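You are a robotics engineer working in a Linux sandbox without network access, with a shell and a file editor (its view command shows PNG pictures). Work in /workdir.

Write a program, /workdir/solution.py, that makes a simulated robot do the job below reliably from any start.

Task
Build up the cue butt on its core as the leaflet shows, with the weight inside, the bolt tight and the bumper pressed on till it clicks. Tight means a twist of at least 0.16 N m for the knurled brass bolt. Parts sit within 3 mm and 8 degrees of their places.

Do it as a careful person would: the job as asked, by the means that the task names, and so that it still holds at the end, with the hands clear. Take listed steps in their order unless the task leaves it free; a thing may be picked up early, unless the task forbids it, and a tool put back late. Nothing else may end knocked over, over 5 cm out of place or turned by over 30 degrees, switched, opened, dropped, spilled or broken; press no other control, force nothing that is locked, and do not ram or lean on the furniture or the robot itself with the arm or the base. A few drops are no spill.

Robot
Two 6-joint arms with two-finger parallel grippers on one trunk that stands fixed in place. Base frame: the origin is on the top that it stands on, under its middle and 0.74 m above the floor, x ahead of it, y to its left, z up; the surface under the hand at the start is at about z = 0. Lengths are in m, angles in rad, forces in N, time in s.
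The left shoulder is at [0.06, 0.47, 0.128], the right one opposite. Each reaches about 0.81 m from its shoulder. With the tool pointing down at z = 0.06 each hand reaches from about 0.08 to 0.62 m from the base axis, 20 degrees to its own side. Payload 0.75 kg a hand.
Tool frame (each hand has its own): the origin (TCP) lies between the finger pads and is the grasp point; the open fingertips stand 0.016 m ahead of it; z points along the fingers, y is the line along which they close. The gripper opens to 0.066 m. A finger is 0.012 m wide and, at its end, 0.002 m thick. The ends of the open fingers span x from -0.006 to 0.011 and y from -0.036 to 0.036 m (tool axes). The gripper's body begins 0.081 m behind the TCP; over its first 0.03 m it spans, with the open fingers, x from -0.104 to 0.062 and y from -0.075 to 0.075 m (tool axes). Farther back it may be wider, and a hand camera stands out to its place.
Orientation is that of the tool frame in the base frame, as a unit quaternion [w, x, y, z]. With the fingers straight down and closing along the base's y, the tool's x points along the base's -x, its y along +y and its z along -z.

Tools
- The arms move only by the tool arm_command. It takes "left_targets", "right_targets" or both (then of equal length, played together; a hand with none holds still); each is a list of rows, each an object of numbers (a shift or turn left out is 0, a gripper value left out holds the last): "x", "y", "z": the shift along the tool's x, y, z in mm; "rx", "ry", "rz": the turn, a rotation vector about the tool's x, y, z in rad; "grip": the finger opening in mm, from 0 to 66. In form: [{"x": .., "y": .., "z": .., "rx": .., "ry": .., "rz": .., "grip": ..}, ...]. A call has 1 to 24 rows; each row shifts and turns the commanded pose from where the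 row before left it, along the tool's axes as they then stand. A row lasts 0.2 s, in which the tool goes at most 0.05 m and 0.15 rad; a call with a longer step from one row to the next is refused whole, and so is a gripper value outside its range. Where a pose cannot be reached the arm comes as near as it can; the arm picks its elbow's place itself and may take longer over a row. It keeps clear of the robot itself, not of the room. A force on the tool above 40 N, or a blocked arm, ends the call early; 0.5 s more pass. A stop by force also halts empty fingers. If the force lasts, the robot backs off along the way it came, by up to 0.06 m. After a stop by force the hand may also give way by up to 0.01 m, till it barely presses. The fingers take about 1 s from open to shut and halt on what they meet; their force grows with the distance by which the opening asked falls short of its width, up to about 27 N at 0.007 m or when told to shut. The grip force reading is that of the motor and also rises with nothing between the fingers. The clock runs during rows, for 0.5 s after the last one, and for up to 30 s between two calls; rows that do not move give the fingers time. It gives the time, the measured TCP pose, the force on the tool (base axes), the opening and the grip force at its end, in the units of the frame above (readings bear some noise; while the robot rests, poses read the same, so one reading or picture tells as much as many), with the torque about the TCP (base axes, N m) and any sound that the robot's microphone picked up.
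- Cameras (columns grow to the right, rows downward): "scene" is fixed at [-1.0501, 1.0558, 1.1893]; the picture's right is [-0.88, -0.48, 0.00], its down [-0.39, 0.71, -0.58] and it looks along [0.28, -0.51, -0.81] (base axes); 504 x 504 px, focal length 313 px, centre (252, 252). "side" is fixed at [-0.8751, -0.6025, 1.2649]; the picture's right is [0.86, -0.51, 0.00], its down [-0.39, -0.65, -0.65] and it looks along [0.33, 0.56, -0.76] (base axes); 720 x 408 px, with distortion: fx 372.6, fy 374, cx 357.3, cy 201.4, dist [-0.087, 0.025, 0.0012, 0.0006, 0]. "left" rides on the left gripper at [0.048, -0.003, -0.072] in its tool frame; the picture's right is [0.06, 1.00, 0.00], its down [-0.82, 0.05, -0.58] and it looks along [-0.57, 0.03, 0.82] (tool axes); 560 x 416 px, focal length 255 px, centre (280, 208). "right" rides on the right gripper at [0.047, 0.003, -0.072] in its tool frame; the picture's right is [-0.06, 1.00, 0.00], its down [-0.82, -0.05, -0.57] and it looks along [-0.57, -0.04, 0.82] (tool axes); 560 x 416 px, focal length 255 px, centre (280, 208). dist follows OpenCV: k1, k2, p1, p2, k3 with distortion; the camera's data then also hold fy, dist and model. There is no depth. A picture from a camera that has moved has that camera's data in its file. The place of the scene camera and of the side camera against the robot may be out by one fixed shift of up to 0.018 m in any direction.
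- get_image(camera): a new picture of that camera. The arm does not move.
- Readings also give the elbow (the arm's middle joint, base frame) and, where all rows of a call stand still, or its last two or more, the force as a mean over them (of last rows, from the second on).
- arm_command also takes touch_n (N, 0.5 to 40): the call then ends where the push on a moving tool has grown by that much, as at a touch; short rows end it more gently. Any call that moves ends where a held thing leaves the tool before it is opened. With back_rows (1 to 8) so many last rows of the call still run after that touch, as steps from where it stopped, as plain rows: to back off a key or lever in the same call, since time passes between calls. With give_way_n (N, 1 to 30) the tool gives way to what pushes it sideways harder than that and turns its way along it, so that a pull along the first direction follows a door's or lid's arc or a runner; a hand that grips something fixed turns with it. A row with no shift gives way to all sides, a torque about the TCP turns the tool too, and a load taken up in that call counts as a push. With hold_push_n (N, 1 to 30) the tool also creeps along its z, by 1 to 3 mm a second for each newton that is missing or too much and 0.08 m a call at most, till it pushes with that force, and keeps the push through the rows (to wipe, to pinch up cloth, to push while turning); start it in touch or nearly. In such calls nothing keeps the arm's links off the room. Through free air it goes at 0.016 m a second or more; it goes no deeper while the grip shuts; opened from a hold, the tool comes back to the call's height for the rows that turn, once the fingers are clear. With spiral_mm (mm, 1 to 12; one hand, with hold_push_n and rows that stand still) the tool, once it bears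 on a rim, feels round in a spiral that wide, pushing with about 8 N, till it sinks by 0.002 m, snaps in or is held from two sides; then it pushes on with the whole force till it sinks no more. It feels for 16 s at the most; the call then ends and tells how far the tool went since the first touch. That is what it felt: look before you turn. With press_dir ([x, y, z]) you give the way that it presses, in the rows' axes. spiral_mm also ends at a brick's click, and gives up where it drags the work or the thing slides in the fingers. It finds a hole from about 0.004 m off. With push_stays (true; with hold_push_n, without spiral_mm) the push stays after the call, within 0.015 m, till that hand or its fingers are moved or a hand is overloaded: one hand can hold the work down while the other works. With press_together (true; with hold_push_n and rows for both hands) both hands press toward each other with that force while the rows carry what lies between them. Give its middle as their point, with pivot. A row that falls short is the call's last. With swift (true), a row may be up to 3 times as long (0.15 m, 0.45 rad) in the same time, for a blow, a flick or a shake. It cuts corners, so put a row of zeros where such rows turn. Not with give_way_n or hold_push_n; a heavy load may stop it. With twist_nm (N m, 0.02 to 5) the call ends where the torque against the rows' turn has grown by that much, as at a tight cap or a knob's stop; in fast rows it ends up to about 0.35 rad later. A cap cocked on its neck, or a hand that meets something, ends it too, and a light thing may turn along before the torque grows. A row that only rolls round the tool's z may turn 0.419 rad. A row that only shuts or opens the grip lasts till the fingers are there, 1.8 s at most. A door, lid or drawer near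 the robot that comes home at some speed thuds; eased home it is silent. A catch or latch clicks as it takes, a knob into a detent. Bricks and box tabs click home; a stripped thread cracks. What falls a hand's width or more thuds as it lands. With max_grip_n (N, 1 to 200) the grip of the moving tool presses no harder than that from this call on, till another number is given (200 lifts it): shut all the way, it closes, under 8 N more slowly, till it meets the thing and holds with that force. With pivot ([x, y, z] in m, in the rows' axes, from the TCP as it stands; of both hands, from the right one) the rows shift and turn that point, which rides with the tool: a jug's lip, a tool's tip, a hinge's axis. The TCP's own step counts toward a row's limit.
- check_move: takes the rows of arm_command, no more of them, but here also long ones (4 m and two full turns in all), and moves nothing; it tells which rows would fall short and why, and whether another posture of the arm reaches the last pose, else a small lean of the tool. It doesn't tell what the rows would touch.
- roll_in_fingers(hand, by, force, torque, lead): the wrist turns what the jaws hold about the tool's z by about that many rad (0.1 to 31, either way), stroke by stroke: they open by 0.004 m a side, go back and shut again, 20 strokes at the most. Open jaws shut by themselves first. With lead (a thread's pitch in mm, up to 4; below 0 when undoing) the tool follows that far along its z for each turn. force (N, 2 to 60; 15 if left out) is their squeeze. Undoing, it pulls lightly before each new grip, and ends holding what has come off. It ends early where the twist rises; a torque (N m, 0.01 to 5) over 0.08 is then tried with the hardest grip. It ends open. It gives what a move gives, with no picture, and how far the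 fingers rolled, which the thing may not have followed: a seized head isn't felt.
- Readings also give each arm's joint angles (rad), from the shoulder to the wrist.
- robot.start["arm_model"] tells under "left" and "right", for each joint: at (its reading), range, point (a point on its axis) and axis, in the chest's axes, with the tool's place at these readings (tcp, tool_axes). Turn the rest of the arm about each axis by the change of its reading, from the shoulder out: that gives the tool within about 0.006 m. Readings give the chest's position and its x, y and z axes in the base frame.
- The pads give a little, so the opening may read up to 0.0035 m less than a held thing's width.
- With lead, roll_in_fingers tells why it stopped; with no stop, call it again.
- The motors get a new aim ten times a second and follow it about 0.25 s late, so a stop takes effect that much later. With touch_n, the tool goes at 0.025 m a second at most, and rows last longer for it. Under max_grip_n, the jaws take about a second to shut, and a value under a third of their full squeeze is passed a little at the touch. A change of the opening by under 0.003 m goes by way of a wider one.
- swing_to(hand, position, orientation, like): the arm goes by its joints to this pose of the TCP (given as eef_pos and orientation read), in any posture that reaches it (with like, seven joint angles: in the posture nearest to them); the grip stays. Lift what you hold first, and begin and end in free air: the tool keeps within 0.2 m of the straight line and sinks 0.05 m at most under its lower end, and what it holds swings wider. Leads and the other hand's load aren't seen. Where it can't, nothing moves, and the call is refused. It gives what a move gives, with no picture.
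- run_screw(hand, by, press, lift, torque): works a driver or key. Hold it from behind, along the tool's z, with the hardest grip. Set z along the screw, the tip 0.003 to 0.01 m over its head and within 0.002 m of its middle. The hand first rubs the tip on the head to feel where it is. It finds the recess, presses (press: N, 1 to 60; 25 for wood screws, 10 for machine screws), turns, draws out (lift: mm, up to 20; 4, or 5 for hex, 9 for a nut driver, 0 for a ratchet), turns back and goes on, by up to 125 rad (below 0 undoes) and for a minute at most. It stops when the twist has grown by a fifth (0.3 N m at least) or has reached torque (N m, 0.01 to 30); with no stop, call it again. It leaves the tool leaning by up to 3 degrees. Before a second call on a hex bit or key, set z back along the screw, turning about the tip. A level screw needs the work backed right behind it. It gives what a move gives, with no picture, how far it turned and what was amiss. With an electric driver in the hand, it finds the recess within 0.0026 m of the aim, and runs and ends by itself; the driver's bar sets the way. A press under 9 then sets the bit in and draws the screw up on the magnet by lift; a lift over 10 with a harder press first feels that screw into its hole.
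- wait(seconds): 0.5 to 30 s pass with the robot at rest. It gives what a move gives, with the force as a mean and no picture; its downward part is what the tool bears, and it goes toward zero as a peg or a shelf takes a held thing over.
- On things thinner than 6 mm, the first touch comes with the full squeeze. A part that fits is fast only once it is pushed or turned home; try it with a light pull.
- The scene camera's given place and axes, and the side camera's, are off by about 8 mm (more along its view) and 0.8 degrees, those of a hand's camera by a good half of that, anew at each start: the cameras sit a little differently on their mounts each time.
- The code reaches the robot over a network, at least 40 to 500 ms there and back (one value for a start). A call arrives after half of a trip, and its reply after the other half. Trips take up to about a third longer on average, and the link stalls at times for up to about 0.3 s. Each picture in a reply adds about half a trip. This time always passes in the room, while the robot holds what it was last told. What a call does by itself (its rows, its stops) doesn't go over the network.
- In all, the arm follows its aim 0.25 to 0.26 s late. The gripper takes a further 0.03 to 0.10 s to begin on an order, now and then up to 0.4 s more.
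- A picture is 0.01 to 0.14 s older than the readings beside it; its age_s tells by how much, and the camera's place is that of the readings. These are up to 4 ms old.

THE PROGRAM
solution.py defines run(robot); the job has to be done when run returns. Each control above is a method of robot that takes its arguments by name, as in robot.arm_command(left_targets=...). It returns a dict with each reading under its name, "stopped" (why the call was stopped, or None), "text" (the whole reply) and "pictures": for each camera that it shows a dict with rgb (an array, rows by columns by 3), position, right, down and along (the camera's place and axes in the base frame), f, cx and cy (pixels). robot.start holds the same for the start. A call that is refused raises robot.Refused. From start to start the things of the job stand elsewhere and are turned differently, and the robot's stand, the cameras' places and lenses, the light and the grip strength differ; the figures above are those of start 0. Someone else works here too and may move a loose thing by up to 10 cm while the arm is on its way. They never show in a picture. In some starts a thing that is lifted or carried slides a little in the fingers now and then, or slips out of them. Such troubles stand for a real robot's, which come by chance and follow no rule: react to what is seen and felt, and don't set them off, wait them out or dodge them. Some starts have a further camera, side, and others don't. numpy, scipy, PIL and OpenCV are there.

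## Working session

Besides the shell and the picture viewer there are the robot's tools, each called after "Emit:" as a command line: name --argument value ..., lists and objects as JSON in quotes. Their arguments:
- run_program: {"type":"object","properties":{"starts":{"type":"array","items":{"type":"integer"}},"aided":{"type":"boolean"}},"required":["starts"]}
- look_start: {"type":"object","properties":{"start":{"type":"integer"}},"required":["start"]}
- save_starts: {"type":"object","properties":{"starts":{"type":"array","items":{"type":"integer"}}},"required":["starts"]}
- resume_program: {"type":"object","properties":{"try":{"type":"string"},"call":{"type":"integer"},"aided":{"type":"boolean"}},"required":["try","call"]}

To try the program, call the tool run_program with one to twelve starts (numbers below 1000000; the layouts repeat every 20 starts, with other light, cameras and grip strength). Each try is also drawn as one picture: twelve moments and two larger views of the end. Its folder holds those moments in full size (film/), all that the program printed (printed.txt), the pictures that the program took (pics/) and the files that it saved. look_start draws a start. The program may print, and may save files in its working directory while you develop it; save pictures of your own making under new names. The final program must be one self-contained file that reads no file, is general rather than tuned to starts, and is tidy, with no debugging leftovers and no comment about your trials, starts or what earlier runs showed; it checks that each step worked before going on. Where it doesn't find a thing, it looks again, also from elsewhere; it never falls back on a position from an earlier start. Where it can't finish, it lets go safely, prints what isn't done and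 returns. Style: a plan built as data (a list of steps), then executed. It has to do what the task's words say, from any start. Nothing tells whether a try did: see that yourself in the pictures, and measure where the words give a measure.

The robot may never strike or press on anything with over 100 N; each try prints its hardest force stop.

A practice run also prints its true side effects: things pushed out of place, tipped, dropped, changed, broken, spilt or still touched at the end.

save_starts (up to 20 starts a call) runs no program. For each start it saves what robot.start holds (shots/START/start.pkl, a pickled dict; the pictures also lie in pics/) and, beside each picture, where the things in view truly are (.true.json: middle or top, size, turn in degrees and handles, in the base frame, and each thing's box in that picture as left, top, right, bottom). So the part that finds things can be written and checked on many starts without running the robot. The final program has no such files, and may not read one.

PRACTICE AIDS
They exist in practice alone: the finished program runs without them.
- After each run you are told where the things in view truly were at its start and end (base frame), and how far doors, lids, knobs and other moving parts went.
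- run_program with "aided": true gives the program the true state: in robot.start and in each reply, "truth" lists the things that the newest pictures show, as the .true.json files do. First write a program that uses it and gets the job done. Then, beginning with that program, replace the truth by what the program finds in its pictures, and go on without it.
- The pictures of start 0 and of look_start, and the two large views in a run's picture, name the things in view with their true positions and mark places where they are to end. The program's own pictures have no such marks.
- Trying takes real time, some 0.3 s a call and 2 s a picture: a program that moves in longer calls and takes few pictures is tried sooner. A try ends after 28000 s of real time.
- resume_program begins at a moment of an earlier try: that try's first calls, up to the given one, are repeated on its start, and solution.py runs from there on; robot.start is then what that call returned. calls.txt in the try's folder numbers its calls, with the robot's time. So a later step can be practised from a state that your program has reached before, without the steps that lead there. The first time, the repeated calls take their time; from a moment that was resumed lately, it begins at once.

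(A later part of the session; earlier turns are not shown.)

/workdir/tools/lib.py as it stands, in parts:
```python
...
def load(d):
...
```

Emit:
run_program --starts '[21,23,24,46,27,28,37,38,39,44,47,66]' --aided true

```text
start 21: the program ran to its end; ended at 2625 s after 898 calls; force stops 0; side effects: none; picture: runs/025_start21/film.png
truly, at the start (base frame, m): butt core holder middle [0.187, -0.072, 0.092], turned -98.0 degrees; black ring middle [0.118, 0.055, 0.02], turned -90.0 degrees; checked ring middle [0.118, 0.118, 0.021], turned -90.0 degrees; black ring middle [0.183, 0.055, 0.02], turned -90.0 degrees; brown burl sleeve middle [0.239, 0.249, 0.025], turned 24.0 degrees; checked ring middle [0.118, -0.238, 0.021], turned -90.0 degrees; red ring middle [0.183, 0.118, 0.02], turned -90.0 degrees; white butt cap middle [0.276, 0.032, 0.015], turned -68.0 degrees; steel balance weight middle [0.291, 0.082, 0.02], turned -81.0 degrees; knurled brass bolt middle [0.171, -0.263, 0.022], turned -158.0 degrees; rubber bumper middle [0.06, -0.091, 0.014], turned 3.0 degrees; cue butt leaflet middle [0.44, 0.034, 0.133], turned -95.0 degrees; cue butt board middle [0.168, -0.06, 0.013], turned -90.0 degrees; blue ring middle [0.138, 0.181, 0.02], turned -90.0 degrees
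truly, at the end (base frame, m): butt core holder middle [0.187, -0.072, 0.092], turned -98.0 degrees; black ring middle [0.187, -0.072, 0.135], turned 78.0 degrees; checked ring middle [0.188, -0.072, 0.141], turned -9.0 degrees; black ring middle [0.188, -0.072, 0.148], turned 94.0 degrees; brown burl sleeve middle [0.187, -0.072, 0.108], turned -156.0 degrees; black ring middle [0.187, -0.072, 0.067], turned -54.0 degrees; checked ring middle [0.188, -0.072, 0.074], turned 41.0 degrees; black ring middle [0.187, -0.072, 0.08], turned -165.0 degrees; red ring middle [0.188, -0.072, 0.153], turned -14.0 degrees; white butt cap middle [0.188, -0.072, 0.165], turned 153.0 degrees; steel balance weight middle [0.102, -0.087, 0.014], turned 102.0 degrees; knurled brass bolt middle [0.171, -0.263, 0.022], turned -158.0 degrees; rubber bumper middle [0.06, -0.091, 0.014], turned 4.0 degrees; blue ring middle [0.138, 0.181, 0.02], turned -90.0 degrees
Setback (lower the weight into the core): the weight is not in its place
Setback (lower the weight into the core): the fingers missed the weight
Setback (lower the weight into the core): the weight cannot be reached where it is
Setback (lower the weight into the core): the weight was not found
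Setback (lower the weight into the core): the weight cannot be reached where it is
Setback (lower the weight into the core): the weight was not found
Setback (lower the weight into the core): the weight was not found
Setback (lower the weight into the core): the weight cannot be reached where it is
Not done: lower the weight into the core; stand the bolt in the core; screw the bolt tight; press the bumper on; take the hands away
wall 5454 cpu 722 calls 898 sim 2625.2

start 23: the program ran to its end; ended at 1414 s after 577 calls; force stops 0; side effects: none; picture: runs/025_start23/film.png
truly, at the start (base frame, m): butt core holder middle [0.075, -0.27, 0.083], turned 178.0 degrees; black ring middle [0.118, 0.205, 0.02], turned -90.0 degrees; checked ring middle [0.118, 0.268, 0.021], turned -90.0 degrees; black ring middle [0.183, 0.205, 0.02], turned -90.0 degrees; brown burl sleeve middle [0.161, 0.047, 0.034], turned 96.0 degrees; black ring middle [0.118, -0.025, 0.02], turned -90.0 degrees; checked ring middle [0.118, -0.088, 0.021], turned -90.0 degrees; black ring middle [0.183, -0.025, 0.02], turned -90.0 degrees; red ring middle [0.183, 0.268, 0.02], turned -90.0 degrees; white butt cap middle [0.238, -0.116, 0.019], turned 167.0 degrees; steel balance weight middle [0.053, 0.182, 0.02], turned 141.0 degrees; knurled brass bolt middle [0.237, 0.086, 0.022], turned -160.0 degrees; rubber bumper middle [0.277, -0.239, 0.009], turned -98.0 degrees; blue ring middle [0.138, 0.331, 0.02], turned -90.0 degrees; cue butt leaflet middle [0.454, 0.13, 0.133], turned -93.0 degrees
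truly, at the end (base frame, m): butt core holder middle [0.075, -0.27, 0.083], turned 178.0 degrees; black ring middle [0.075, -0.27, 0.139], turned 160.0 degrees; checked ring middle [0.075, -0.27, 0.133], turned 176.0 degrees; black ring middle [0.075, -0.269, 0.126], turned 160.0 degrees; brown burl sleeve middle [0.075, -0.269, 0.099], turned 61.0 degrees; black ring middle [0.075, -0.27, 0.071], turned -63.0 degrees; checked ring middle [0.075, -0.27, 0.065], turned -45.0 degrees; black ring middle [0.075, -0.27, 0.058], turned -117.0 degrees; red ring middle [0.075, -0.27, 0.144], turned 159.0 degrees; white butt cap middle [0.075, -0.269, 0.157], turned 52.0 degrees; knurled brass bolt middle [0.075, -0.27, 0.166], turned 32.0 degrees; rubber bumper middle [0.075, -0.27, 0.176], turned -171.0 degrees; blue ring middle [0.138, 0.331, 0.02], turned -90.0 degrees
Done.
wall 3725 cpu 275 calls 577 sim 1413.6

start 24: the program ran to its end; ended at 1824 s after 745 calls; force stops 0; side effects: none; picture: runs/025_start24/film.png
truly, at the start (base frame, m): butt core holder middle [0.203, -0.01, 0.092], turned -90.0 degrees; checked ring middle [0.168, 0.168, 0.021], turned -90.0 degrees; black ring middle [0.233, 0.105, 0.02], turned -90.0 degrees; brown burl sleeve middle [0.056, 0.099, 0.025], turned 73.0 degrees; black ring middle [0.233, -0.125, 0.02], turned -90.0 degrees; red ring middle [0.233, 0.168, 0.02], turned -90.0 degrees; white butt cap middle [0.323, -0.238, 0.015], turned -116.0 degrees; steel balance weight middle [0.261, -0.351, 0.02], turned 107.0 degrees; knurled brass bolt middle [0.302, -0.33, 0.013], turned -142.0 degrees; rubber bumper middle [0.353, -0.039, 0.011], turned 40.0 degrees; cue butt board middle [0.218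, -0.01, 0.013], turned -90.0 degrees; cue butt leaflet middle [0.466, 0.107, 0.133], turned -91.0 degrees; blue ring middle [0.188, 0.231, 0.02], turned -90.0 degrees
truly, at the end (base frame, m): butt core holder middle [0.204, -0.011, 0.092], turned -90.0 degrees; black ring middle [0.203, -0.011, 0.067], turned 25.0 degrees; checked ring middle [0.204, -0.012, 0.074], turned 128.0 degrees; black ring middle [0.203, -0.012, 0.08], turned 12.0 degrees; brown burl sleeve middle [0.203, -0.012, 0.108], turned -2.0 degrees; black ring middle [0.203, -0.012, 0.148], turned 135.0 degrees; checked ring middle [0.204, -0.012, 0.142], turned -67.0 degrees; black ring middle [0.203, -0.012, 0.135], turned 88.0 degrees; red ring middle [0.203, -0.012, 0.153], turned 135.0 degrees; white butt cap middle [0.203, -0.012, 0.166], turned -123.0 degrees; steel balance weight middle [0.204, -0.011, 0.139], turned -79.0 degrees; knurled brass bolt middle [0.204, -0.011, 0.175], turned 74.0 degrees; rubber bumper middle [0.204, -0.011, 0.185], turned -13.0 degrees; blue ring middle [0.188, 0.23, 0.02], turned -90.0 degrees
Setback (press the bumper on): the bumper keeps meeting the edge of the core
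Done.
wall 5207 cpu 333 calls 745 sim 1823.5

start 46: the program ran to its end; ended at 1433 s after 532 calls; force stops 0; side effects: none; picture: runs/025_start46/film.png
truly, at the start (base frame, m): butt core holder middle [0.158, 0.082, 0.092], turned -90.0 degrees; black ring middle [0.123, 0.197, 0.02], turned -90.0 degrees; checked ring middle [0.124, 0.26, 0.021], turned -90.0 degrees; black ring middle [0.188, 0.197, 0.02], turned -90.0 degrees; brown burl sleeve middle [0.167, 0.38, 0.025], turned 134.0 degrees; black ring middle [0.122, -0.033, 0.02], turned -90.0 degrees; checked ring middle [0.122, -0.096, 0.021], turned -90.0 degrees; black ring middle [0.187, -0.033, 0.02], turned -90.0 degrees; red ring middle [0.189, 0.26, 0.02], turned -90.0 degrees; white butt cap middle [0.233, -0.183, 0.019], turned -47.0 degrees; steel balance weight middle [0.262, 0.079, 0.029], turned 124.0 degrees; knurled brass bolt middle [0.257, -0.098, 0.022], turned -44.0 degrees; rubber bumper middle [0.316, -0.146, 0.009], turned -45.0 degrees; cue butt leaflet middle [0.442, 0.158, 0.133], turned -100.0 degrees; cue butt board middle [0.173, 0.082, 0.013], turned -90.0 degrees; blue ring middle [0.144, 0.323, 0.02], turned -90.0 degrees
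truly, at the end (base frame, m): butt core holder middle [0.155, 0.084, 0.092], turned -93.0 degrees; black ring middle [0.155, 0.084, 0.067], turned 95.0 degrees; checked ring middle [0.155, 0.084, 0.142], turned -33.0 degrees; black ring middle [0.155, 0.083, 0.08], turned 89.0 degrees; brown burl sleeve middle [0.156, 0.084, 0.108], turned 174.0 degrees; black ring middle [0.155, 0.084, 0.148], turned 111.0 degrees; checked ring middle [0.155, 0.084, 0.074], turned 41.0 degrees; black ring middle [0.155, 0.083, 0.135], turned 42.0 degrees; red ring middle [0.155, 0.084, 0.153], turned 138.0 degrees; white butt cap middle [0.155, 0.084, 0.166], turned 70.0 degrees; knurled brass bolt middle [0.155, 0.084, 0.175], turned -171.0 degrees; rubber bumper middle [0.155, 0.084, 0.185], turned 2.0 degrees; blue ring middle [0.144, 0.323, 0.02], turned -90.0 degrees; cue butt leaflet middle [0.442, 0.158, 0.133], turned -100.0 degrees
Done.
wall 3812 cpu 276 calls 532 sim 1433.3

start 27: the program ran to its end; ended at 1500 s after 568 calls; force stops 0; side effects: none; picture: runs/025_start27/film.png
truly, at the start (base frame, m): butt core holder middle [0.153, 0.09, 0.092], turned -90.0 degrees; checked ring middle [0.118, 0.268, 0.021], turned -90.0 degrees; brown burl sleeve middle [0.185, 0.336, 0.034], turned 66.0 degrees; black ring middle [0.118, -0.025, 0.02], turned -90.0 degrees; checked ring middle [0.118, -0.088, 0.021], turned -90.0 degrees; black ring middle [0.183, -0.025, 0.02], turned -90.0 degrees; white butt cap middle [0.091, -0.236, 0.01], turned -6.0 degrees; knurled brass bolt middle [0.058, -0.125, 0.013], turned -147.0 degrees; rubber bumper middle [0.27, -0.173, 0.014], turned 44.0 degrees; cue butt leaflet middle [0.422, 0.131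, 0.133], turned -99.0 degrees; cue butt board middle [0.168, 0.09, 0.013], turned -90.0 degrees
truly, at the end (base frame, m): butt core holder middle [0.152, 0.09, 0.092], turned -90.0 degrees; checked ring middle [0.152, 0.09, 0.142], turned -14.0 degrees; black ring middle [0.152, 0.09, 0.08], turned -77.0 degrees; brown burl sleeve middle [0.152, 0.09, 0.108], turned 63.0 degrees; black ring middle [0.152, 0.09, 0.135], turned 160.0 degrees; checked ring middle [0.152, 0.09, 0.074], turned 81.0 degrees; black ring middle [0.152, 0.09, 0.148], turned -78.0 degrees; red ring middle [0.152, 0.09, 0.153], turned -37.0 degrees; white butt cap middle [0.152, 0.09, 0.166], turned -136.0 degrees; knurled brass bolt middle [0.152, 0.09, 0.175], turned 104.0 degrees; rubber bumper middle [0.152, 0.09, 0.185], turned -60.0 degrees; blue ring middle [0.138, 0.331, 0.02], turned -90.0 degrees; cue butt leaflet middle [0.422, 0.131, 0.133], turned -99.0 degrees
Done.
wall 3887 cpu 286 calls 568 sim 1499.7

start 28: the program ran to its end; ended at 2740 s after 863 calls; force stops 0; side effects: none; picture: runs/025_start28/film.png
truly, at the start (base frame, m): butt core holder middle [0.308, 0.039, 0.092], turned -92.0 degrees; black ring middle [0.277, 0.156, 0.02], turned -92.0 degrees; checked ring middle [0.28, 0.219, 0.021], turned -92.0 degrees; black ring middle [0.342, 0.153, 0.02], turned -92.0 degrees; brown burl sleeve middle [0.389, 0.344, 0.016], turned -1.0 degrees; black ring middle [0.269, -0.074, 0.02], turned -92.0 degrees; checked ring middle [0.267, -0.137, 0.021], turned -92.0 degrees; black ring middle [0.334, -0.077, 0.02], turned -92.0 degrees; red ring middle [0.345, 0.216, 0.02], turned -92.0 degrees; white butt cap middle [0.085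, -0.065, 0.01], turned 13.0 degrees; steel balance weight middle [0.143, 0.086, 0.02], turned 94.0 degrees; knurled brass bolt middle [0.403, -0.269, 0.013], turned 115.0 degrees; rubber bumper middle [0.39, -0.105, 0.019], turned -118.0 degrees; cue butt board middle [0.323, 0.039, 0.013], turned -92.0 degrees; blue ring middle [0.302, 0.281, 0.02], turned -92.0 degrees; cue butt leaflet middle [0.58, 0.045, 0.133], turned -97.0 degrees
truly, at the end (base frame, m): butt core holder middle [0.305, 0.041, 0.092], turned -95.0 degrees; black ring middle [0.305, 0.041, 0.067], turned 86.0 degrees; brown burl sleeve middle [0.304, 0.041, 0.108], turned 71.0 degrees; checked ring middle [0.304, 0.041, 0.142], turned 41.0 degrees; red ring middle [0.304, 0.041, 0.153], turned -133.0 degrees; steel balance weight middle [0.304, 0.041, 0.139], turned -152.0 degrees; knurled brass bolt middle [0.305, 0.041, 0.175], turned 135.0 degrees; rubber bumper middle [0.39, -0.104, 0.019], turned -118.0 degrees; blue ring middle [0.302, 0.281, 0.02], turned -92.0 degrees
Setback (press the bumper on): the bumper was not found
Setback (press the bumper on): the bumper was not found
Setback (press the bumper on): the bumper was not found
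Setback (press the bumper on): the bumper was not found
Setback (press the bumper on): the bumper was not found
Setback (press the bumper on): the bumper was not found
Setback (press the bumper on): the bumper was not found
Setback (press the bumper on): the bumper was not found
Not done: press the bumper on; take the hands away
wall 5821 cpu 596 calls 863 sim 2739.5

start 37: the program ran to its end; ended at 3865 s after 2032 calls; force stops 0; side effects: none; picture: runs/025_start37/film.png
truly, at the start (base frame, m): butt core holder middle [0.203, -0.01, 0.092], turned -90.0 degrees; black ring middle [0.168, 0.105, 0.02], turned -90.0 degrees; checked ring middle [0.168, 0.168, 0.021], turned -90.0 degrees; black ring middle [0.233, 0.105, 0.02], turned -90.0 degrees; brown burl sleeve middle [0.284, 0.328, 0.025], turned 114.0 degrees; black ring middle [0.168, -0.125, 0.02], turned -90.0 degrees; checked ring middle [0.168, -0.188, 0.021], turned -90.0 degrees; black ring middle [0.233, -0.125, 0.02], turned -90.0 degrees; red ring middle [0.233, 0.168, 0.02], turned -90.0 degrees; white butt cap middle [0.061, -0.13, 0.01], turned -100.0 degrees; steel balance weight middle [0.149, -0.09, 0.029], turned 80.0 degrees; knurled brass bolt middle [0.218, -0.317, 0.013], turned 58.0 degrees; rubber bumper middle [0.329, 0.036, 0.013], turned 103.0 degrees; cue butt leaflet middle [0.492, 0.045, 0.133], turned -96.0 degrees; cue butt board middle [0.218, -0.01, 0.013], turned -90.0 degrees; blue ring middle [0.188, 0.231, 0.02], turned -90.0 degrees
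truly, at the end (base frame, m): butt core holder middle [0.18, -0.006, 0.092], turned -130.0 degrees; black ring middle [0.18, -0.006, 0.067], turned 60.0 degrees; checked ring middle [0.18, -0.006, 0.074], turned -137.0 degrees; black ring middle [0.18, -0.006, 0.08], turned 58.0 degrees; brown burl sleeve middle [0.18, -0.006, 0.108], turned -108.0 degrees; black ring middle [0.18, -0.006, 0.135], turned 124.0 degrees; checked ring middle [0.18, -0.006, 0.142], turned 151.0 degrees; black ring middle [0.18, -0.006, 0.148], turned 70.0 degrees; red ring middle [0.18, -0.006, 0.153], turned -154.0 degrees; white butt cap middle [0.18, -0.006, 0.166], turned -56.0 degrees; steel balance weight middle [0.179, -0.006, 0.139], turned -97.0 degrees; knurled brass bolt middle [0.18, -0.006, 0.175], turned -29.0 degrees; rubber bumper middle [0.329, 0.036, 0.009], turned 103.0 degrees; blue ring middle [0.188, 0.232, 0.02], turned -90.0 degrees
Setback (screw the bolt tight): the bolt does not come tight
Setback (screw the bolt tight): the bolt does not come tight
Setback (screw the bolt tight): the bolt does not come tight
Setback (screw the bolt tight): the bolt does not come tight
Setback (screw the bolt tight): the bolt does not come tight
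Setback (screw the bolt tight): the left arm stopped short (stopped in row 23 (left hand): the held thing left the tool; the command
Setback (screw the bolt tight): the left arm stopped short (stopped in row 24 (left hand): the held thing left the tool; the command
Setback (screw the bolt tight): the left arm stopped short (stopped in row 24 (left hand): the held thing left the tool; the command
Not done: screw the bolt tight; press the bumper on; take the hands away
wall 9228 cpu 294 calls 2032 sim 3864.4

start 38: the program ran to its end; ended at 1529 s after 599 calls; force stops 0; side effects: none; picture: runs/025_start38/film.png
truly, at the start (base frame, m): butt core holder middle [0.303, 0.04, 0.092], turned -90.0 degrees; black ring middle [0.268, 0.155, 0.02], turned -90.0 degrees; checked ring middle [0.268, 0.218, 0.021], turned -90.0 degrees; black ring middle [0.333, 0.155, 0.02], turned -90.0 degrees; brown burl sleeve middle [0.148, 0.138, 0.025], turned -175.0 degrees; black ring middle [0.268, -0.075, 0.02], turned -90.0 degrees; checked ring middle [0.268, -0.138, 0.021], turned -90.0 degrees; black ring middle [0.333, -0.075, 0.02], turned -90.0 degrees; red ring middle [0.333, 0.218, 0.02], turned -90.0 degrees; white butt cap middle [0.188, -0.002, 0.01], turned -140.0 degrees; knurled brass bolt middle [0.432, -0.191, 0.012], turned -90.0 degrees; rubber bumper middle [0.449, -0.254, 0.009], turned -174.0 degrees; cue butt board middle [0.318, 0.04, 0.013], turned -90.0 degrees; blue ring middle [0.288, 0.281, 0.02], turned -90.0 degrees; cue butt leaflet middle [0.561, 0.044, 0.133], turned -88.0 degrees
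truly, at the end (base frame, m): butt core holder middle [0.297, 0.041, 0.092], turned -95.0 degrees; black ring middle [0.297, 0.041, 0.067], turned -163.0 degrees; checked ring middle [0.297, 0.041, 0.074], turned 107.0 degrees; black ring middle [0.297, 0.041, 0.08], turned 28.0 degrees; brown burl sleeve middle [0.297, 0.041, 0.108], turned 134.0 degrees; black ring middle [0.297, 0.041, 0.135], turned 172.0 degrees; checked ring middle [0.298, 0.04, 0.142], turned 39.0 degrees; black ring middle [0.298, 0.04, 0.148], turned 159.0 degrees; red ring middle [0.298, 0.04, 0.153], turned 9.0 degrees; white butt cap middle [0.298, 0.04, 0.166], turned -149.0 degrees; knurled brass bolt middle [0.297, 0.041, 0.175], turned -134.0 degrees; rubber bumper middle [0.297, 0.041, 0.185], turned -119.0 degrees; blue ring middle [0.288, 0.281, 0.02], turned -90.0 degrees
Setback (stand the bolt in the core): the fingers missed the bolt
Done.
wall 4463 cpu 301 calls 599 sim 1529.4

start 39: the program ran to its end; ended at 1557 s after 600 calls; force stops 0; side effects: none; picture: runs/025_start39/film.png
truly, at the start (base frame, m): butt core holder middle [0.203, -0.01, 0.092], turned -90.0 degrees; black ring middle [0.168, 0.105, 0.02], turned -90.0 degrees; checked ring middle [0.168, 0.168, 0.021], turned -90.0 degrees; black ring middle [0.233, 0.105, 0.02], turned -90.0 degrees; brown burl sleeve middle [0.347, 0.154, 0.016], turned 97.0 degrees; black ring middle [0.168, -0.125, 0.02], turned -90.0 degrees; checked ring middle [0.168, -0.188, 0.021], turned -90.0 degrees; black ring middle [0.233, -0.125, 0.02], turned -90.0 degrees; red ring middle [0.233, 0.168, 0.02], turned -90.0 degrees; white butt cap middle [0.351, -0.319, 0.01], turned 14.0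 degrees; steel balance weight middle [0.302, -0.195, 0.029], turned 29.0 degrees; knurled brass bolt middle [0.32, -0.093, 0.013], turned -55.0 degrees; rubber bumper middle [0.085, -0.025, 0.009], turned 63.0 degrees; cue butt leaflet middle [0.472, 0.009, 0.133], turned -94.0 degrees; cue butt board middle [0.218, -0.01, 0.013], turned -90.0 degrees; blue ring middle [0.188, 0.231, 0.02], turned -90.0 degrees
truly, at the end (base frame, m): butt core holder middle [0.2, -0.008, 0.092], turned -92.0 degrees; black ring middle [0.2, -0.008, 0.067], turned -112.0 degrees; checked ring middle [0.2, -0.008, 0.074], turned 152.0 degrees; black ring middle [0.2, -0.008, 0.08], turned -15.0 degrees; brown burl sleeve middle [0.2, -0.008, 0.108], turned 177.0 degrees; black ring middle [0.2, -0.008, 0.135], turned -165.0 degrees; checked ring middle [0.2, -0.008, 0.142], turned 94.0 degrees; black ring middle [0.2, -0.009, 0.148], turned 159.0 degrees; red ring middle [0.2, -0.008, 0.153], turned -115.0 degrees; white butt cap middle [0.2, -0.008, 0.166], turned 37.0 degrees; steel balance weight middle [0.2, -0.009, 0.139], turned -155.0 degrees; knurled brass bolt middle [0.2, -0.008, 0.175], turned -150.0 degrees; rubber bumper middle [0.2, -0.008, 0.185], turned -65.0 degrees; blue ring middle [0.188, 0.232, 0.02], turned -90.0 degrees
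Done.
wall 4061 cpu 287 calls 600 sim 1557.0

start 44: the program ran to its end; ended at 1788 s after 682 calls; force stops 0; side effects: none; picture: runs/025_start44/film.png
truly, at the start (base frame, m): butt core holder middle [0.203, -0.01, 0.092], turned -90.0 degrees; checked ring middle [0.168, 0.168, 0.021], turned -90.0 degrees; black ring middle [0.233, 0.105, 0.02], turned -90.0 degrees; brown burl sleeve middle [0.056, 0.099, 0.025], turned 73.0 degrees; black ring middle [0.168, -0.125, 0.02], turned -90.0 degrees; checked ring middle [0.168, -0.188, 0.021], turned -90.0 degrees; black ring middle [0.233, -0.125, 0.02], turned -90.0 degrees; white butt cap middle [0.323, -0.238, 0.015], turned -116.0 degrees; steel balance weight middle [0.261, -0.351, 0.02], turned 107.0 degrees; knurled brass bolt middle [0.302, -0.33, 0.013], turned -142.0 degrees; rubber bumper middle [0.353, -0.039, 0.011], turned 40.0 degrees; cue butt leaflet middle [0.466, 0.107, 0.133], turned -91.0 degrees; cue butt board middle [0.218, -0.01, 0.013], turned -90.0 degrees; blue ring middle [0.188, 0.231, 0.02], turned -90.0 degrees
truly, at the end (base frame, m): butt core holder middle [0.203, -0.011, 0.092], turned -91.0 degrees; black ring middle [0.203, -0.011, 0.067], turned -58.0 degrees; checked ring middle [0.203, -0.011, 0.074], turned -97.0 degrees; black ring middle [0.203, -0.012, 0.08], turned -33.0 degrees; brown burl sleeve middle [0.203, -0.012, 0.108], turned 93.0 degrees; black ring middle [0.204, -0.011, 0.135], turned 161.0 degrees; checked ring middle [0.203, -0.012, 0.142], turned -130.0 degrees; black ring middle [0.203, -0.011, 0.148], turned 148.0 degrees; red ring middle [0.203, -0.012, 0.153], turned -107.0 degrees; white butt cap middle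 [0.203, -0.011, 0.166], turned -103.0 degrees; steel balance weight middle [0.204, -0.011, 0.139], turned -60.0 degrees; knurled brass bolt middle [0.203, -0.011, 0.175], turned -99.0 degrees; rubber bumper middle [0.203, -0.011, 0.185], turned 48.0 degrees; blue ring middle [0.188, 0.231, 0.02], turned -90.0 degrees
Setback (press the bumper on): the bumper could not be turned the right way up
Done.
wall 4737 cpu 373 calls 682 sim 1788.4

start 47: the program ran to its end; ended at 1501 s after 568 calls; force stops 0; side effects: none; picture: runs/025_start47/film.png
truly, at the start (base frame, m): butt core holder middle [0.153, 0.09, 0.092], turned -90.0 degrees; black ring middle [0.118, 0.205, 0.02], turned -90.0 degrees; checked ring middle [0.118, 0.268, 0.021], turned -90.0 degrees; brown burl sleeve middle [0.185, 0.336, 0.034], turned 66.0 degrees; black ring middle [0.118, -0.025, 0.02], turned -90.0 degrees; checked ring middle [0.118, -0.088, 0.021], turned -90.0 degrees; black ring middle [0.183, -0.025, 0.02], turned -90.0 degrees; red ring middle [0.183, 0.268, 0.02], turned -90.0 degrees; white butt cap middle [0.091, -0.236, 0.01], turned -6.0 degrees; steel balance weight middle [-0.074, -0.025, 0.02], turned 175.0 degrees; knurled brass bolt middle [0.058, -0.125, 0.013], turned -147.0 degrees; rubber bumper middle [0.27, -0.173, 0.014], turned 44.0 degrees; cue butt leaflet middle [0.422, 0.131, 0.133], turned -99.0 degrees; cue butt board middle [0.168, 0.09, 0.013], turned -90.0 degrees
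truly, at the end (base frame, m): butt core holder middle [0.152, 0.091, 0.092], turned -91.0 degrees; black ring middle [0.152, 0.091, 0.08], turned 97.0 degrees; checked ring middle [0.152, 0.091, 0.142], turned -17.0 degrees; black ring middle [0.152, 0.091, 0.067], turned 111.0 degrees; brown burl sleeve middle [0.152, 0.091, 0.108], turned 61.0 degrees; black ring middle [0.152, 0.091, 0.148], turned -99.0 degrees; checked ring middle [0.152, 0.091, 0.074], turned 158.0 degrees; black ring middle [0.152, 0.091, 0.135], turned -157.0 degrees; red ring middle [0.152, 0.091, 0.153], turned 80.0 degrees; white butt cap middle [0.152, 0.091, 0.166], turned -137.0 degrees; steel balance weight middle [0.152, 0.091, 0.139], turned -148.0 degrees; knurled brass bolt middle [0.152, 0.091, 0.175], turned 87.0 degrees; rubber bumper middle [0.152, 0.091, 0.185], turned -61.0 degrees; blue ring middle [0.138, 0.331, 0.02], turned -90.0 degrees; cue butt leaflet middle [0.422, 0.131, 0.133], turned -99.0 degrees
Done.
wall 3992 cpu 277 calls 568 sim 1501.0

start 66: the program ran to its end; ended at 1472 s after 625 calls; force stops 0; side effects: none; picture: runs/025_start66/film.png
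truly, at the start (base frame, m): butt core holder middle [0.158, 0.082, 0.092], turned -90.0 degrees; black ring middle [0.188, 0.197, 0.02], turned -90.0 degrees; brown burl sleeve middle [0.167, 0.38, 0.025], turned 134.0 degrees; black ring middle [0.122, -0.033, 0.02], turned -90.0 degrees; checked ring middle [0.122, -0.096, 0.021], turned -90.0 degrees; black ring middle [0.187, -0.033, 0.02], turned -90.0 degrees; red ring middle [0.189, 0.26, 0.02], turned -90.0 degrees; white butt cap middle [0.233, -0.183, 0.019], turned -47.0 degrees; steel balance weight middle [0.262, 0.079, 0.029], turned 124.0 degrees; knurled brass bolt middle [0.257, -0.098, 0.022], turned -44.0 degrees; rubber bumper middle [0.316, -0.146, 0.009], turned -45.0 degrees; cue butt leaflet middle [0.442, 0.158, 0.133], turned -100.0 degrees; cue butt board middle [0.173, 0.082, 0.013], turned -90.0 degrees
truly, at the end (base frame, m): butt core holder middle [0.157, 0.082, 0.092], turned -90.0 degrees; black ring middle [0.157, 0.081, 0.067], turned -159.0 degrees; checked ring middle [0.157, 0.081, 0.142], turned -35.0 degrees; black ring middle [0.157, 0.081, 0.08], turned -47.0 degrees; brown burl sleeve middle [0.158, 0.081, 0.108], turned 172.0 degrees; black ring middle [0.158, 0.081, 0.148], turned -22.0 degrees; checked ring middle [0.157, 0.081, 0.074], turned 81.0 degrees; black ring middle [0.157, 0.081, 0.135], turned -84.0 degrees; red ring middle [0.157, 0.082, 0.153], turned -178.0 degrees; white butt cap middle [0.158, 0.082, 0.166], turned 71.0 degrees; knurled brass bolt middle [0.157, 0.082, 0.175], turned -167.0 degrees; rubber bumper middle [0.157, 0.082, 0.185], turned -149.0 degrees; blue ring middle [0.144, 0.323, 0.02], turned -90.0 degrees; cue butt leaflet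 middle [0.442, 0.158, 0.133], turned -100.0 degrees
Done.
wall 4095 cpu 277 calls 625 sim 1472.1
```

```bash
cd /workdir; f=runs/025_start21/notes.txt; grep -n "pick weight" $f | head; n=$(grep -n "pick weight" $f | head -1 | cut -d: -f1); sed -n "$n,$((n+60))p" $f | cut -c1-260
```

```text
194:353 pick weight right 1.79 [0.0 0.2 -1.0] 24.00
245:434 pick weight right -0.50 [0.1 0.3 -1.0] 24.00
353 pick weight right 1.79 [0.0 0.2 -1.0] 24.00
355 hover [0.8 0.3 -0.8] (0.60 44) 0.60 err[4 3 0]T0
358 hover [0.8 0.9 -1.7] (0.61 53) 0.61 err[4 3 -1]T0
359 at [0.1 -0.2 -0.8]
360 shut [1.5 0.2 1.8] 8.60 31.20
362 load [2.9 0.0 18.1] [-0.6 -0.1 -0.5] [-9.9 -0.3] (0.70 37) slid [0.7 -0.2 -2.8] [-8.8 -0.5] (0.78 39) 8.60 err[4 3 -1]T0
365 load [2.9 0.0 18.1] [-0.4 -0.1 -0.5] [-9.0 -0.4] (0.60 37) slid [-4.0 -0.0 6.0] [-14.7 -0.2] (0.61 43) 8.60 err[3 3 -0]T2
367 load [2.9 0.0 18.1] [-0.3 -0.2 -0.6] [-8.9 -0.3] (0.51 39) slid [-3.3 -0.0 4.7] [-14.0 -0.3] (0.64 40) 8.60 err[2 2 -1]T1
367 holder [0.3 0.5 0.6] (0.77 159) (0.70 171)
367 top [-0.1 0.0 -0.4] (0.80 33) (0.69 35) [-0.3 -0.2 0.2] (0.69 59) (0.69 57) err[4 3 1]T0
371 load [2.9 0.0 18.1] [-0.2 -0.2 -0.4] [-9.5 -0.1] (0.60 37) slid [0.3 -0.0 2.8] [-24.8 0.2] (0.57 50) 8.60 err[3 2 -1]T1
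371 over [0.1 -0.2 3.8] 0.76 true[1 0 8]T1
373 load [2.9 0.0 18.1] [-0.5 -0.1 -0.4] [-8.7 -0.4] (0.49 21) slid [-3.5 -0.1 4.6] [-12.8 -0.2] (0.68 23) 8.60 err[2 3 -0]T1
373 SLID
373 in 10.00 [-3.2 -0.0 -13.4] 3.89 true[1 0 -7]T1
373 BLOCKED weight
375 load [-0.5 -0.1 22.7] [0.4 0.0 -0.1] [-14.1 -0.0] (0.66 40) slid [6.2 0.2 -4.8] [-26.4 0.5] (0.49 54) 8.60 err[-1 3 -5]T0
377 load [-0.5 -0.1 22.7] [0.6 0.0 0.4] [-14.1 0.6] (0.67 38) slid [1.1 0.0 2.8] [-26.2 1.5] (0.62 47) 8.60 err[-1 3 -5]T5
379 load [-0.5 -0.1 22.7] [0.6 0.0 0.5] [-14.4 0.7] (0.52 38) slid [0.6 0.1 0.4] [-14.4 0.6] (0.54 41) 8.60 err[-2 3 -5]T5
379 holder [0.1 0.2 -0.1] (0.83 137) (0.77 160)
379 top [-0.1 -0.0 -0.3] (0.83 33) (0.83 35) [0.0 -0.1 0.7] (0.68 57) (0.70 56) err[4 3 1]T0
383 load [-0.5 -0.1 22.7] [0.6 0.1 0.4] [-14.1 0.4] (0.66 39) slid [4.4 -0.1 -1.3] [-25.0 0.7] (0.48 49) 8.60 err[-1 2 -5]T5
383 over [-0.2 -0.6 3.8] 0.55 true[5 0 11]T5
385 load [-0.5 -0.1 22.7] [1.1 0.2 0.3] [-15.9 0.2] (0.67 25) slid [2.2 0.1 -0.5] [-17.8 0.5] (0.64 25) 8.60 err[-1 3 -6]T5
385 in 10.00 [1.0 -0.2 -7.4] 1.58 true[6 0 1]T5
386 lowered 23.00 40.00 [-0.2 0.1 -8.0]
390 holder [0.4 -0.1 0.4] (0.80 167)
390 scan weight -2:0.47 -0:0.38 2:0.17 4:0.24 6:0.19 8:0.27 30:0.25 true[-84 -18 -180]T90
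392 holder [0.1 0.2 0.4] (0.84 120)
392 top [0.0 0.0 0.1] (0.85 30) [-0.1 -0.0 1.1] (0.62 58) err[4 2 2]T0
392 bore 38 7.31 0.36 true[-84 -18 -180]T90
394 holder [0.3 0.2 0.1] (0.89 131)
394 top [-0.0 -0.0 0.3] (0.86 30) [-0.2 -0.0 0.8] (0.65 58) err[4 2 2]T0
394 bore 50 8.31 0.34 true[-84 -18 -180]T90
396 holder [-0.2 0.4 -0.1] (0.87 125)
396 top [-0.0 0.0 0.4] (0.84 30) [-0.2 -0.1 0.9] (0.65 58) err[3 2 2]T0
396 bore 51 8.45 0.33 true[-84 -18 -180]T90
396 SETBACK lower the weight into the core Setback('the weight is not in its place')
410 spot [99.0 -90.0 7.0] weight 0.64
420 examined weight [104.9 -88.4 13.8] weight 0.38 65.13 err[4 -2 9]T90
420 spot [252.0 -204.0 7.0] weight 0.35
424 examined weight [251.1 -207.2 11.1] bolt 0.36 158.77 err[76 64 1]T0
424 spot [183.0 -270.0 7.0] weight 0.37
429 examined weight [164.4 -273.5 25.9] bolt 0.52 6.17 err[3 3 2]T0
429 spot [207.0 -96.0 29.0] weight 0.48
429 spot [-150.0 -21.0 40.0] weight 0.34
429 spot [201.0 -252.0 40.0] weight 0.34
429 spot [126.0 -312.0 7.0] weight 0.40
434 examined weight [132.8 -293.3 28.2] bolt 0.39 179.65 err[-49 -35 1]T0
434 spot [150.0 -297.0 40.0] weight 0.40
434 accepted weight 0.38 err[4 -2 9]T90
434 pick weight right -0.50 [0.1 0.3 -1.0] 24.00
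437 hover [1.1 0.3 2.6] (0.53 60) 0.53 err[5 -2 11]T90
439 hover [0.8 1.5 0.8] (0.24 68) 0.15 err[5 -0 9]T90
440 at [0.5 -2.7 -0.1]
441 SETBACK lower the weight into the core Setback('the fingers missed the weight')
451 spot [123.0 -90.0 40.0] weight 0.53
461 examined weight [104.9 -86.8 20.1] weight 0.38 91.01 err[4 1 2]T90
461 spot [96.0 -87.0 7.0] weight 0.53
461 spot [240.0 -207.0 7.0] weight 0.54
465 examined weight [236.7 -196.4 25.0] bolt 0.30 154.83 err[73 64 -1]T0
```

```bash
cd /workdir; f=runs/025_start37/notes.txt; grep -E "turned|SETBACK" $f | head -40 | cut -c1-220
```

```text
404 turned None False 2.59 [0.4 0.5 5.2] [-1.5 0.0 -1.5] 22.90 18.60 [112.0] true[0 0 -5]T0 hy-90
418 turned None False 2.59 [0.0 0.1 6.9] [-0.5 -0.2 -1.3] 22.70 18.80 [174.0] true[0 0 -7]T0 hy-90
430 turned None False 2.59 [0.3 -0.1 6.4] [-0.6 0.0 -0.9] 22.70 18.30 [-122.0] true[0 0 -8]T0 hy-90
441 turned None False 2.59 [0.1 -0.3 5.5] [-0.0 0.2 -0.9] 22.70 19.00 [-56.0] true[0 0 -9]T0 hy-90
452 turned None False 2.59 [0.1 0.6 4.9] [-0.9 -0.5 -1.0] 23.00 18.70 [11.0] true[0 0 -10]T0 hy-90
463 turned None False 2.59 [0.3 0.8 6.5] [-0.6 -0.6 -1.1] 22.80 19.00 [79.0] true[0 0 -12]T0 hy-90
476 turned None False 2.59 [-0.0 -0.2 5.5] [-0.0 0.1 -0.9] 22.70 19.10 [146.0] true[0 0 -13]T0 hy-90
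489 turned None True -0.34 [0.1 0.0 5.5] [-1.1 0.5 -0.3] 22.90 19.60 [28.0] true[0 0 -13]T0 hy-90
501 turned 0.20 False -2.01 [0.0 0.4 4.7] [0.4 -0.3 -0.3] 22.90 18.80 [26.0] true[0 0 -13]T0 hy-90
512 turned None True -1.83 [0.2 0.3 6.7] [2.4 0.9 -0.1] 22.50 19.10 [26.0] true[0 0 -13]T0 hy-90
524 turned 0.18 False -2.02 [1.1 1.6 4.6] [1.5 -0.4 -0.1] 22.90 19.20 [24.0] true[0 0 -13]T0 hy-91
538 turned None True -1.82 [0.4 0.8 6.6] [1.4 -0.3 -1.4] 22.80 19.30 [24.0] true[0 0 -13]T0 hy-91
550 turned 0.17 False -2.01 [0.2 0.7 6.0] [1.0 0.0 -0.5] 22.80 19.30 [23.0] true[0 0 -13]T0 hy-91
561 turned None True -1.81 [0.7 1.1 3.1] [-0.5 -1.6 -0.6] 22.90 19.20 [23.0] true[0 0 -13]T0 hy-91
574 turned 0.17 False -2.01 [-0.4 -1.4 5.3] [-0.5 0.1 -0.9] 22.70 18.70 [22.0] true[0 0 -13]T0 hy-91
588 turned None True -2.16 [-0.1 0.1 4.5] [-0.9 -1.2 -0.7] 22.70 18.80 [22.0] true[0 0 -13]T0 hy-91
602 turned 0.16 False -2.00 [0.3 -0.3 5.1] [0.2 0.2 -0.5] 22.80 19.40 [21.0] true[0 0 -13]T0 hy-91
614 turned None True -1.33 [0.0 -0.3 5.5] [2.0 0.1 -0.8] 22.80 19.10 [19.0] true[0 -1 -13]T0 hy-92
626 turned 0.16 False -2.02 [0.3 -0.1 4.3] [0.7 0.1 -0.2] 23.10 19.20 [18.0] true[0 0 -13]T0 hy-92
637 turned None True -2.48 [0.4 0.4 2.6] [-0.1 -0.7 -0.1] 23.00 18.80 [18.0] true[0 0 -13]T0 hy-92
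641 SETBACK screw the bolt tight Setback('the bolt does not come tight')
654 turned None True -2.12 [-0.0 -0.1 4.8] [-0.1 -0.4 -1.5] 22.40 18.50 [18.0] true[0 0 -13]T0 hy-92
668 turned 0.20 False -2.01 [0.2 -0.4 4.8] [0.0 0.0 -0.2] 23.10 19.20 [18.0] true[0 0 -13]T0 hy-92
680 turned None True -2.47 [0.4 1.2 4.4] [-0.5 -1.3 -0.2] 23.00 19.00 [18.0] true[0 0 -13]T0 hy-92
692 turned 0.18 False -2.01 [0.5 1.5 5.2] [2.8 0.7 -0.1] 23.20 19.40 [17.0] true[0 0 -13]T0 hy-92
703 turned None True -2.47 [0.6 0.2 4.1] [-0.4 -0.7 -0.3] 23.20 18.60 [17.0] true[0 0 -13]T0 hy-92
715 turned 0.17 False -2.01 [0.2 0.5 4.0] [-0.2 -0.7 -0.0] 22.60 18.60 [16.0] true[0 0 -13]T0 hy-92
728 turned None True -2.45 [0.5 1.3 5.1] [0.2 -0.6 -0.1] 22.60 18.90 [16.0] true[0 0 -13]T0 hy-92
740 turned 0.17 False -2.01 [0.3 0.1 5.2] [0.7 -0.2 -0.6] 22.60 19.00 [16.0] true[0 0 -13]T0 hy-92
751 turned None True -2.46 [0.9 0.8 5.3] [-0.5 -1.4 -0.2] 23.10 19.50 [16.0] true[0 0 -13]T0 hy-92
763 turned 0.16 False -2.01 [0.7 1.6 5.7] [1.0 -0.1 -0.4] 22.60 18.80 [15.0] true[0 0 -13]T0 hy-93
774 turned None True -2.48 [0.4 0.3 3.1] [-0.1 -0.5 -0.0] 23.10 19.30 [15.0] true[0 0 -13]T0 hy-93
786 turned 0.16 False -2.01 [0.7 0.8 3.7] [-0.0 -0.8 -0.2] 22.70 19.30 [15.0] true[0 0 -13]T0 hy-93
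798 turned None True -2.45 [0.7 1.0 5.0] [-0.3 -1.1 -0.0] 22.80 18.20 [15.0] true[0 0 -13]T0 hy-93
812 turned 0.16 False -2.01 [0.2 -0.0 4.2] [1.2 0.7 -0.3] 22.50 18.80 [14.0] true[0 0 -13]T0 hy-93
823 turned None True -2.45 [-0.4 0.9 4.4] [-0.6 -1.8 -0.7] 23.10 19.30 [14.0] true[0 0 -13]T0 hy-93
835 turned 0.16 False -2.01 [-0.1 -0.4 5.2] [-0.1 0.2 -0.4] 22.90 18.40 [14.0] true[0 0 -13]T0 hy-93
848 turned None True -2.41 [0.4 0.8 5.8] [-0.9 -1.9 -0.3] 22.90 19.20 [14.0] true[0 0 -13]T0 hy-93
860 turned 0.16 False -2.01 [0.1 0.6 4.7] [0.8 0.0 -0.2] 22.80 19.00 [13.0] true[0 0 -13]T0 hy-93
874 turned None True -2.39 [0.2 0.4 5.7] [0.1 -0.2 -0.5] 22.70 19.70 [13.0] true[0 0 -13]T0 hy-93
```

```bash
cd /workdir; f=runs/025_start28/notes.txt; grep -nE "spot \[ *3[789][0-9].* -1[01][0-9]|examined|accepted" $f | head -50 | cut -c1-220
```

```text
12:67 examined cap [91.0 -67.5 12.8] cap 0.51 0.05 err[6 -1 4]T0
13:67 accepted cap 0.51 err[6 -1 4]T0
15:72 examined sleeve [394.0 343.2 16.2] sleeve 0.59 92.33 err[5 -0 1]T90
16:72 accepted sleeve 0.59 err[5 -0 1]T90
19:80 examined weight [147.0 85.4 19.4] weight 0.61 0.22 err[5 -0 1]T0
20:80 accepted weight 0.61 err[5 -0 1]T0
22:85 examined bolt [409.7 -269.6 11.5] bolt 0.39 0.21 err[8 1 -2]T0
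23:85 spot [381.0 -102.0 29.0] bumper 0.66
32:89 examined bolt [271.0 -201.1 21.8] weight 0.32 94.81 err[127 -295 -10]T0
36:89 accepted bolt 0.39 err[8 1 -2]T0
37:103 spot [396.0 -111.0 29.0] bumper 0.65
45:112 spot [399.0 -114.0 7.0] bumper 0.61
48:118 examined bumper [156.3 89.1 17.0] bolt 0.15 93.32 err[-257 347 0]T0
52:123 examined bumper [-47.0 328.6 16.3] cap 0.30 45.72 err[-129 389 6]T0
55:131 spot [399.0 -114.0 7.0] bumper 0.63
60:139 examined bumper [-46.3 81.4 15.9] bolt 0.23 69.03 err[-442 343 2]T0
65:149 spot [387.0 -111.0 29.0] bumper 0.66
71:153 examined bumper [-57.2 152.8 12.7] weight 0.21 89.40 err[-194 55 -15]T0
74:162 spot [399.0 -114.0 7.0] bumper 0.69
79:170 examined bumper [-58.9 -77.7 15.2] bolt 0.17 48.66 err[-479 183 6]T0
84:178 spot [393.0 -117.0 18.0] bumper 0.68
91:182 examined bumper [123.6 370.4 19.0] bolt 0.29 66.21 err[-275 638 -4]T0
318:631 spot [396.0 -111.0 29.0] bumper 0.65
326:640 spot [396.0 -114.0 7.0] bumper 0.63
334:646 examined bumper [-48.8 319.7 15.7] bumper -0.06 0.08 err[-446 436 -12]T0
337:656 spot [399.0 -114.0 7.0] bumper 0.65
345:666 spot [387.0 -111.0 29.0] bumper 0.64
353:675 spot [399.0 -114.0 7.0] bumper 0.60
361:682 spot [399.0 -114.0 7.0] bumper 0.57
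370:695 spot [399.0 -114.0 7.0] bumper 0.54
378:705 spot [399.0 -114.0 7.0] bumper 0.53
386:713 spot [396.0 -114.0 7.0] bumper 0.66
390:713 spot [372.0 -111.0 40.0] bumper 0.65
396:719 examined bumper [395.9 -109.0 16.9] bumper 0.62 0.72 err[6 -1 -1]T0
397:728 spot [393.0 -111.0 29.0] bumper 0.65
405:736 spot [390.0 -111.0 29.0] bumper 0.59
414:742 examined bumper [-128.1 144.9 16.2] bumper -0.09 0.00 err[-514 249 -11]T0
417:751 spot [381.0 -102.0 40.0] bumper 0.63
432:767 examined bumper [400.8 -117.8 23.6] bumper 0.58 0.12 err[6 -1 -0]T0
437:774 spot [381.0 -105.0 29.0] bumper 0.59
444:781 spot [399.0 -114.0 18.0] bumper 0.61
448:787 examined bumper [-44.6 -93.3 16.3] bumper -0.09 65.62 err[-436 3 0]T0
452:792 examined bumper [-44.9 -136.6 15.9] bumper -0.08 80.89 err[-442 -45 -4]T0
467:809 examined bumper [-45.0 -118.0 15.4] bumper -0.09 65.56 err[-432 -10 -9]T0
469:819 spot [396.0 -114.0 7.0] bumper 0.58
475:824 examined bumper [-41.5 186.6 16.2] bumper 0.04 68.07 err[-438 302 0]T0
479:828 examined bumper [-42.5 174.4 14.9] bumper 0.07 69.15 err[-439 278 -1]T0
483:838 spot [399.0 -114.0 7.0] bumper 0.62
491:843 examined bumper [-41.6 136.6 15.8] bumper 0.05 109.27 err[-439 244 -1]T0
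```

```bash
cd /workdir; for d in runs/024_* runs/025_*; do echo -n "$(basename $d) "; grep turned $d/notes.txt | awk '{print $3,$4,$5}' | grep -v None | head -5 | tr '\n' ';'; grep turned $d/notes.txt | head -1 | sed 's/.*\] \([0-9.]* [0-9.]*\) \[.*/ \1/'; done; cat > tools/t70.py <<'E'
import pickle,sys,numpy as np
np.set_printoptions(precision=3,suppress=True,linewidth=200)
log=pickle.load(open(f'/workdir/runs/{sys.argv[1]}/log.pkl','rb'))
print(log[5].keys()); k=0
for e in log:
    kw=e.get('kw') or e.get('args') or {}
    if 'twist_nm' in kw:
        r=e['res']; s='left' if 'left_targets' in kw else 'right'; p=prev['res']
        print(kw['twist_nm'],s,'T0',np.array(p[s+'_torque']),'T1',np.array(r[s+'_torque']),'F0',np.array(p[s+'_ft_force']),'F1',np.array(r[s+'_ft_force']),r[s+'_gripper_force'],str(r['stopped'])[:70]); k+=1
        if k>int(sys.argv[2]): break
    prev=e
E
python tools/t70.py 025_start37 16; python tools/t70.py 025_start39 16
```

```text
024_start20 0.20 True -2.39; 22.80 28.50
024_start25 0.20 False -2.01;0.18 True -2.39; 22.40 29.90
024_start26 024_start29 0.20 True -2.27; 22.40 29.30
024_start30 0.20 False -2.01;0.18 True -2.56; 22.40 27.80
024_start31 0.20 True -2.44; 22.40 21.70
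024_start32 0.20 False -2.00;0.18 False -2.01;0.20 False -2.01;0.18 False -2.00;0.17 True -2.24; 22.60 25.30
024_start33 0.20 True -2.30; 22.70 29.30
024_start34 0.20 True -2.49; 22.70 24.70
024_start35 0.20 True -2.24; 22.50 25.00
024_start36 0.20 False -2.01;0.18 True -2.40; 22.80 19.50
024_start42 0.20 True -2.14; 22.90 24.70
025_start21 025_start23 0.20 False -2.02;0.18 False -2.01;0.17 True -2.31; 22.40 22.40
025_start24 0.20 True -2.47; 22.40 29.50
025_start27 0.20 True -2.43; 22.70 25.50
025_start28 0.20 True -2.34; 22.50 25.90
025_start37 0.20 False -2.01;0.18 False -2.02;0.17 False -2.01;0.17 False -2.01;0.16 False -2.00; 22.90 18.60
025_start38 0.20 True -2.38; 22.60 24.40
025_start39 0.20 True -2.34; 22.60 25.00
025_start44 0.20 True -2.19;press the bumper; 22.20 28.70
025_start46 0.20 True -2.39; 22.80 26.90
025_start47 0.20 True -2.11; 22.50 29.10
025_start66 0.20 False -2.01;0.18 True -2.46; 22.40 23.50
dict_keys(['kind', 'n', 'args', 'res', 'tag'])
0.11 left T0 [0.2  0.03 0.09] T1 [-0.2   0.03  0.09] F0 [  3.8 -11.2   7.4] F1 [-0.3  0.2 -0.9] 18.6 None
0.11 left T0 [0.21 0.15 0.01] T1 [-0.17  0.08  0.12] F0 [ 3.2 -8.7  9.6] F1 [ 1.8 -4.   3.5] 18.8 None
0.11 left T0 [ 0.22  0.15 -0.04] T1 [-0.27  0.    0.12] F0 [  4.6 -10.4   8.3] F1 [-2.2  9.   0.3] 18.3 None
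0.11 left T0 [ 0.18  0.07 -0.04] T1 [-0.09  0.06  0.14] F0 [  3.1 -10.7   8. ] F1 [ 1.8 -6.5  5.8] 19.0 None
0.11 left T0 [ 0.24  0.2  -0.07] T1 [-0.03  0.05  0.13] F0 [  3.5 -10.    8.3] F1 [ 1.5 -8.1  4.9] 18.7 None
0.11 left T0 [ 0.24  0.12 -0.02] T1 [-0.3   0.04  0.09] F0 [  2.9 -10.2   8.7] F1 [-3.1  8.4  0.3] 19.0 None
0.11 left T0 [ 0.21  0.18 -0.03] T1 [0.07 0.18 0.16] F0 [ 3.3 -9.4  7.6] F1 [ 2.3 -8.2  5.4] 19.1 None
0.11 left T0 [ 0.22  0.15 -0.04] T1 [ 0.15 -0.05 -0.18] F0 [ 3.4 -9.6  8.9] F1 [ 2.5 -8.1  4.4] 19.6 stopped in row 12 (left hand): the torque grew by the amount asked; th
0.2 left T0 [0.24 0.08 0.02] T1 [-0.19  0.02  0.18] F0 [ 2.9 -7.9  7.7] F1 [-2.2  8.   0.1] 18.8 None
0.11 left T0 [ 0.24  0.15 -0.04] T1 [-0.03  0.03 -0.22] F0 [ 3.9 -9.8  8.8] F1 [ 1.7 -5.2  5. ] 19.1 stopped in row 6 (left hand): the torque grew by the amount asked; the
0.18 left T0 [ 0.14  0.12 -0.01] T1 [-0.08  0.    0.21] F0 [ 3.  -7.7  8.5] F1 [ 0.8  0.4 -0.6] 19.2 None
0.11 left T0 [ 0.14  0.15 -0.02] T1 [ 0.02 -0.05 -0.15] F0 [ 3.4 -9.1  7.5] F1 [ 0.8 -4.1  2.7] 19.3 stopped in row 6 (left hand): the torque grew by the amount asked; the
0.17 left T0 [0.26 0.14 0.04] T1 [0.24 0.07 0.22] F0 [ 3.5 -8.1  8.9] F1 [  3.  -11.2   8.3] 19.3 None
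0.11 left T0 [0.32 0.15 0.06] T1 [-0.13  0.07 -0.21] F0 [ 3.6 -9.8  8.3] F1 [-1.2  4.8 -0.4] 19.2 stopped in row 5 (left hand): the torque grew by the amount asked; the
0.165 left T0 [0.24 0.12 0.05] T1 [0.09 0.06 0.25] F0 [  2.4 -10.7   7.7] F1 [ 1.  -5.8  3.2] 18.7 None
0.11 left T0 [0.22 0.1  0.02] T1 [ 0.15 -0.05 -0.21] F0 [  3.1 -10.4   8.8] F1 [-0.5  1.1  0.3] 18.8 stopped in row 3 (left hand): the torque grew by the amount asked; the
0.1625 left T0 [ 0.22  0.14 -0.01] T1 [0.14 0.09 0.25] F0 [  3.2 -10.2   8.5] F1 [ 1.7 -6.5  3.2] 19.4 None
dict_keys(['kind', 'n', 'args', 'res', 'tag'])
0.11 left T0 [ 0.21  0.11 -0.05] T1 [ 0.19 -0.01  0.13] F0 [  4.5 -11.2   9.1] F1 [ 1.8 -5.5  4.6] 25.0 None
0.11 left T0 [ 0.3   0.08 -0.06] T1 [ 0.13 -0.01  0.11] F0 [ 3.2 -9.8  9.2] F1 [-0.4 -1.   1.1] 26.4 None
0.11 left T0 [ 0.19  0.07 -0.01] T1 [-0.11  0.1   0.14] F0 [ 3.9 -9.2  9.7] F1 [ 2.1 -8.2  5.6] 26.0 None
0.11 left T0 [ 0.2   0.04 -0.03] T1 [0.02 0.   0.13] F0 [  4.7 -11.8   7.7] F1 [ 2.4 -4.4  3.6] 25.2 None
0.11 left T0 [ 0.15  0.08 -0.05] T1 [-0.32  0.15  0.15] F0 [  4.4 -12.1   8.6] F1 [-1.   6.3 -1. ] 26.9 None
0.11 left T0 [ 0.23  0.09 -0.08] T1 [-0.17  0.13  0.1 ] F0 [ 3.7 -9.9  8.5] F1 [ 2.3 -4.7  2.2] 26.0 None
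0.11 left T0 [0.17 0.16 0.04] T1 [-0.01  0.03  0.13] F0 [ 2.6 -8.6  8.3] F1 [-0.3  1.9  0.8] 26.1 None
0.11 left T0 [ 0.23  0.23 -0.03] T1 [ 0.08 -0.02 -0.26] F0 [ 3.2 -8.3  7.8] F1 [ 0.8 -1.7  0.2] 25.9 stopped in row 9 (left hand): the torque grew by the amount asked; the
0.2 left T0 [ 0.17 -0.01 -0.01] T1 [ 0.16 -0.04 -0.21] F0 [  3.9 -12.3   7.8] F1 [ 0.6 -0.3  1. ] 26.5 stopped in row 6 (left hand): the torque grew by the amount asked; the
```

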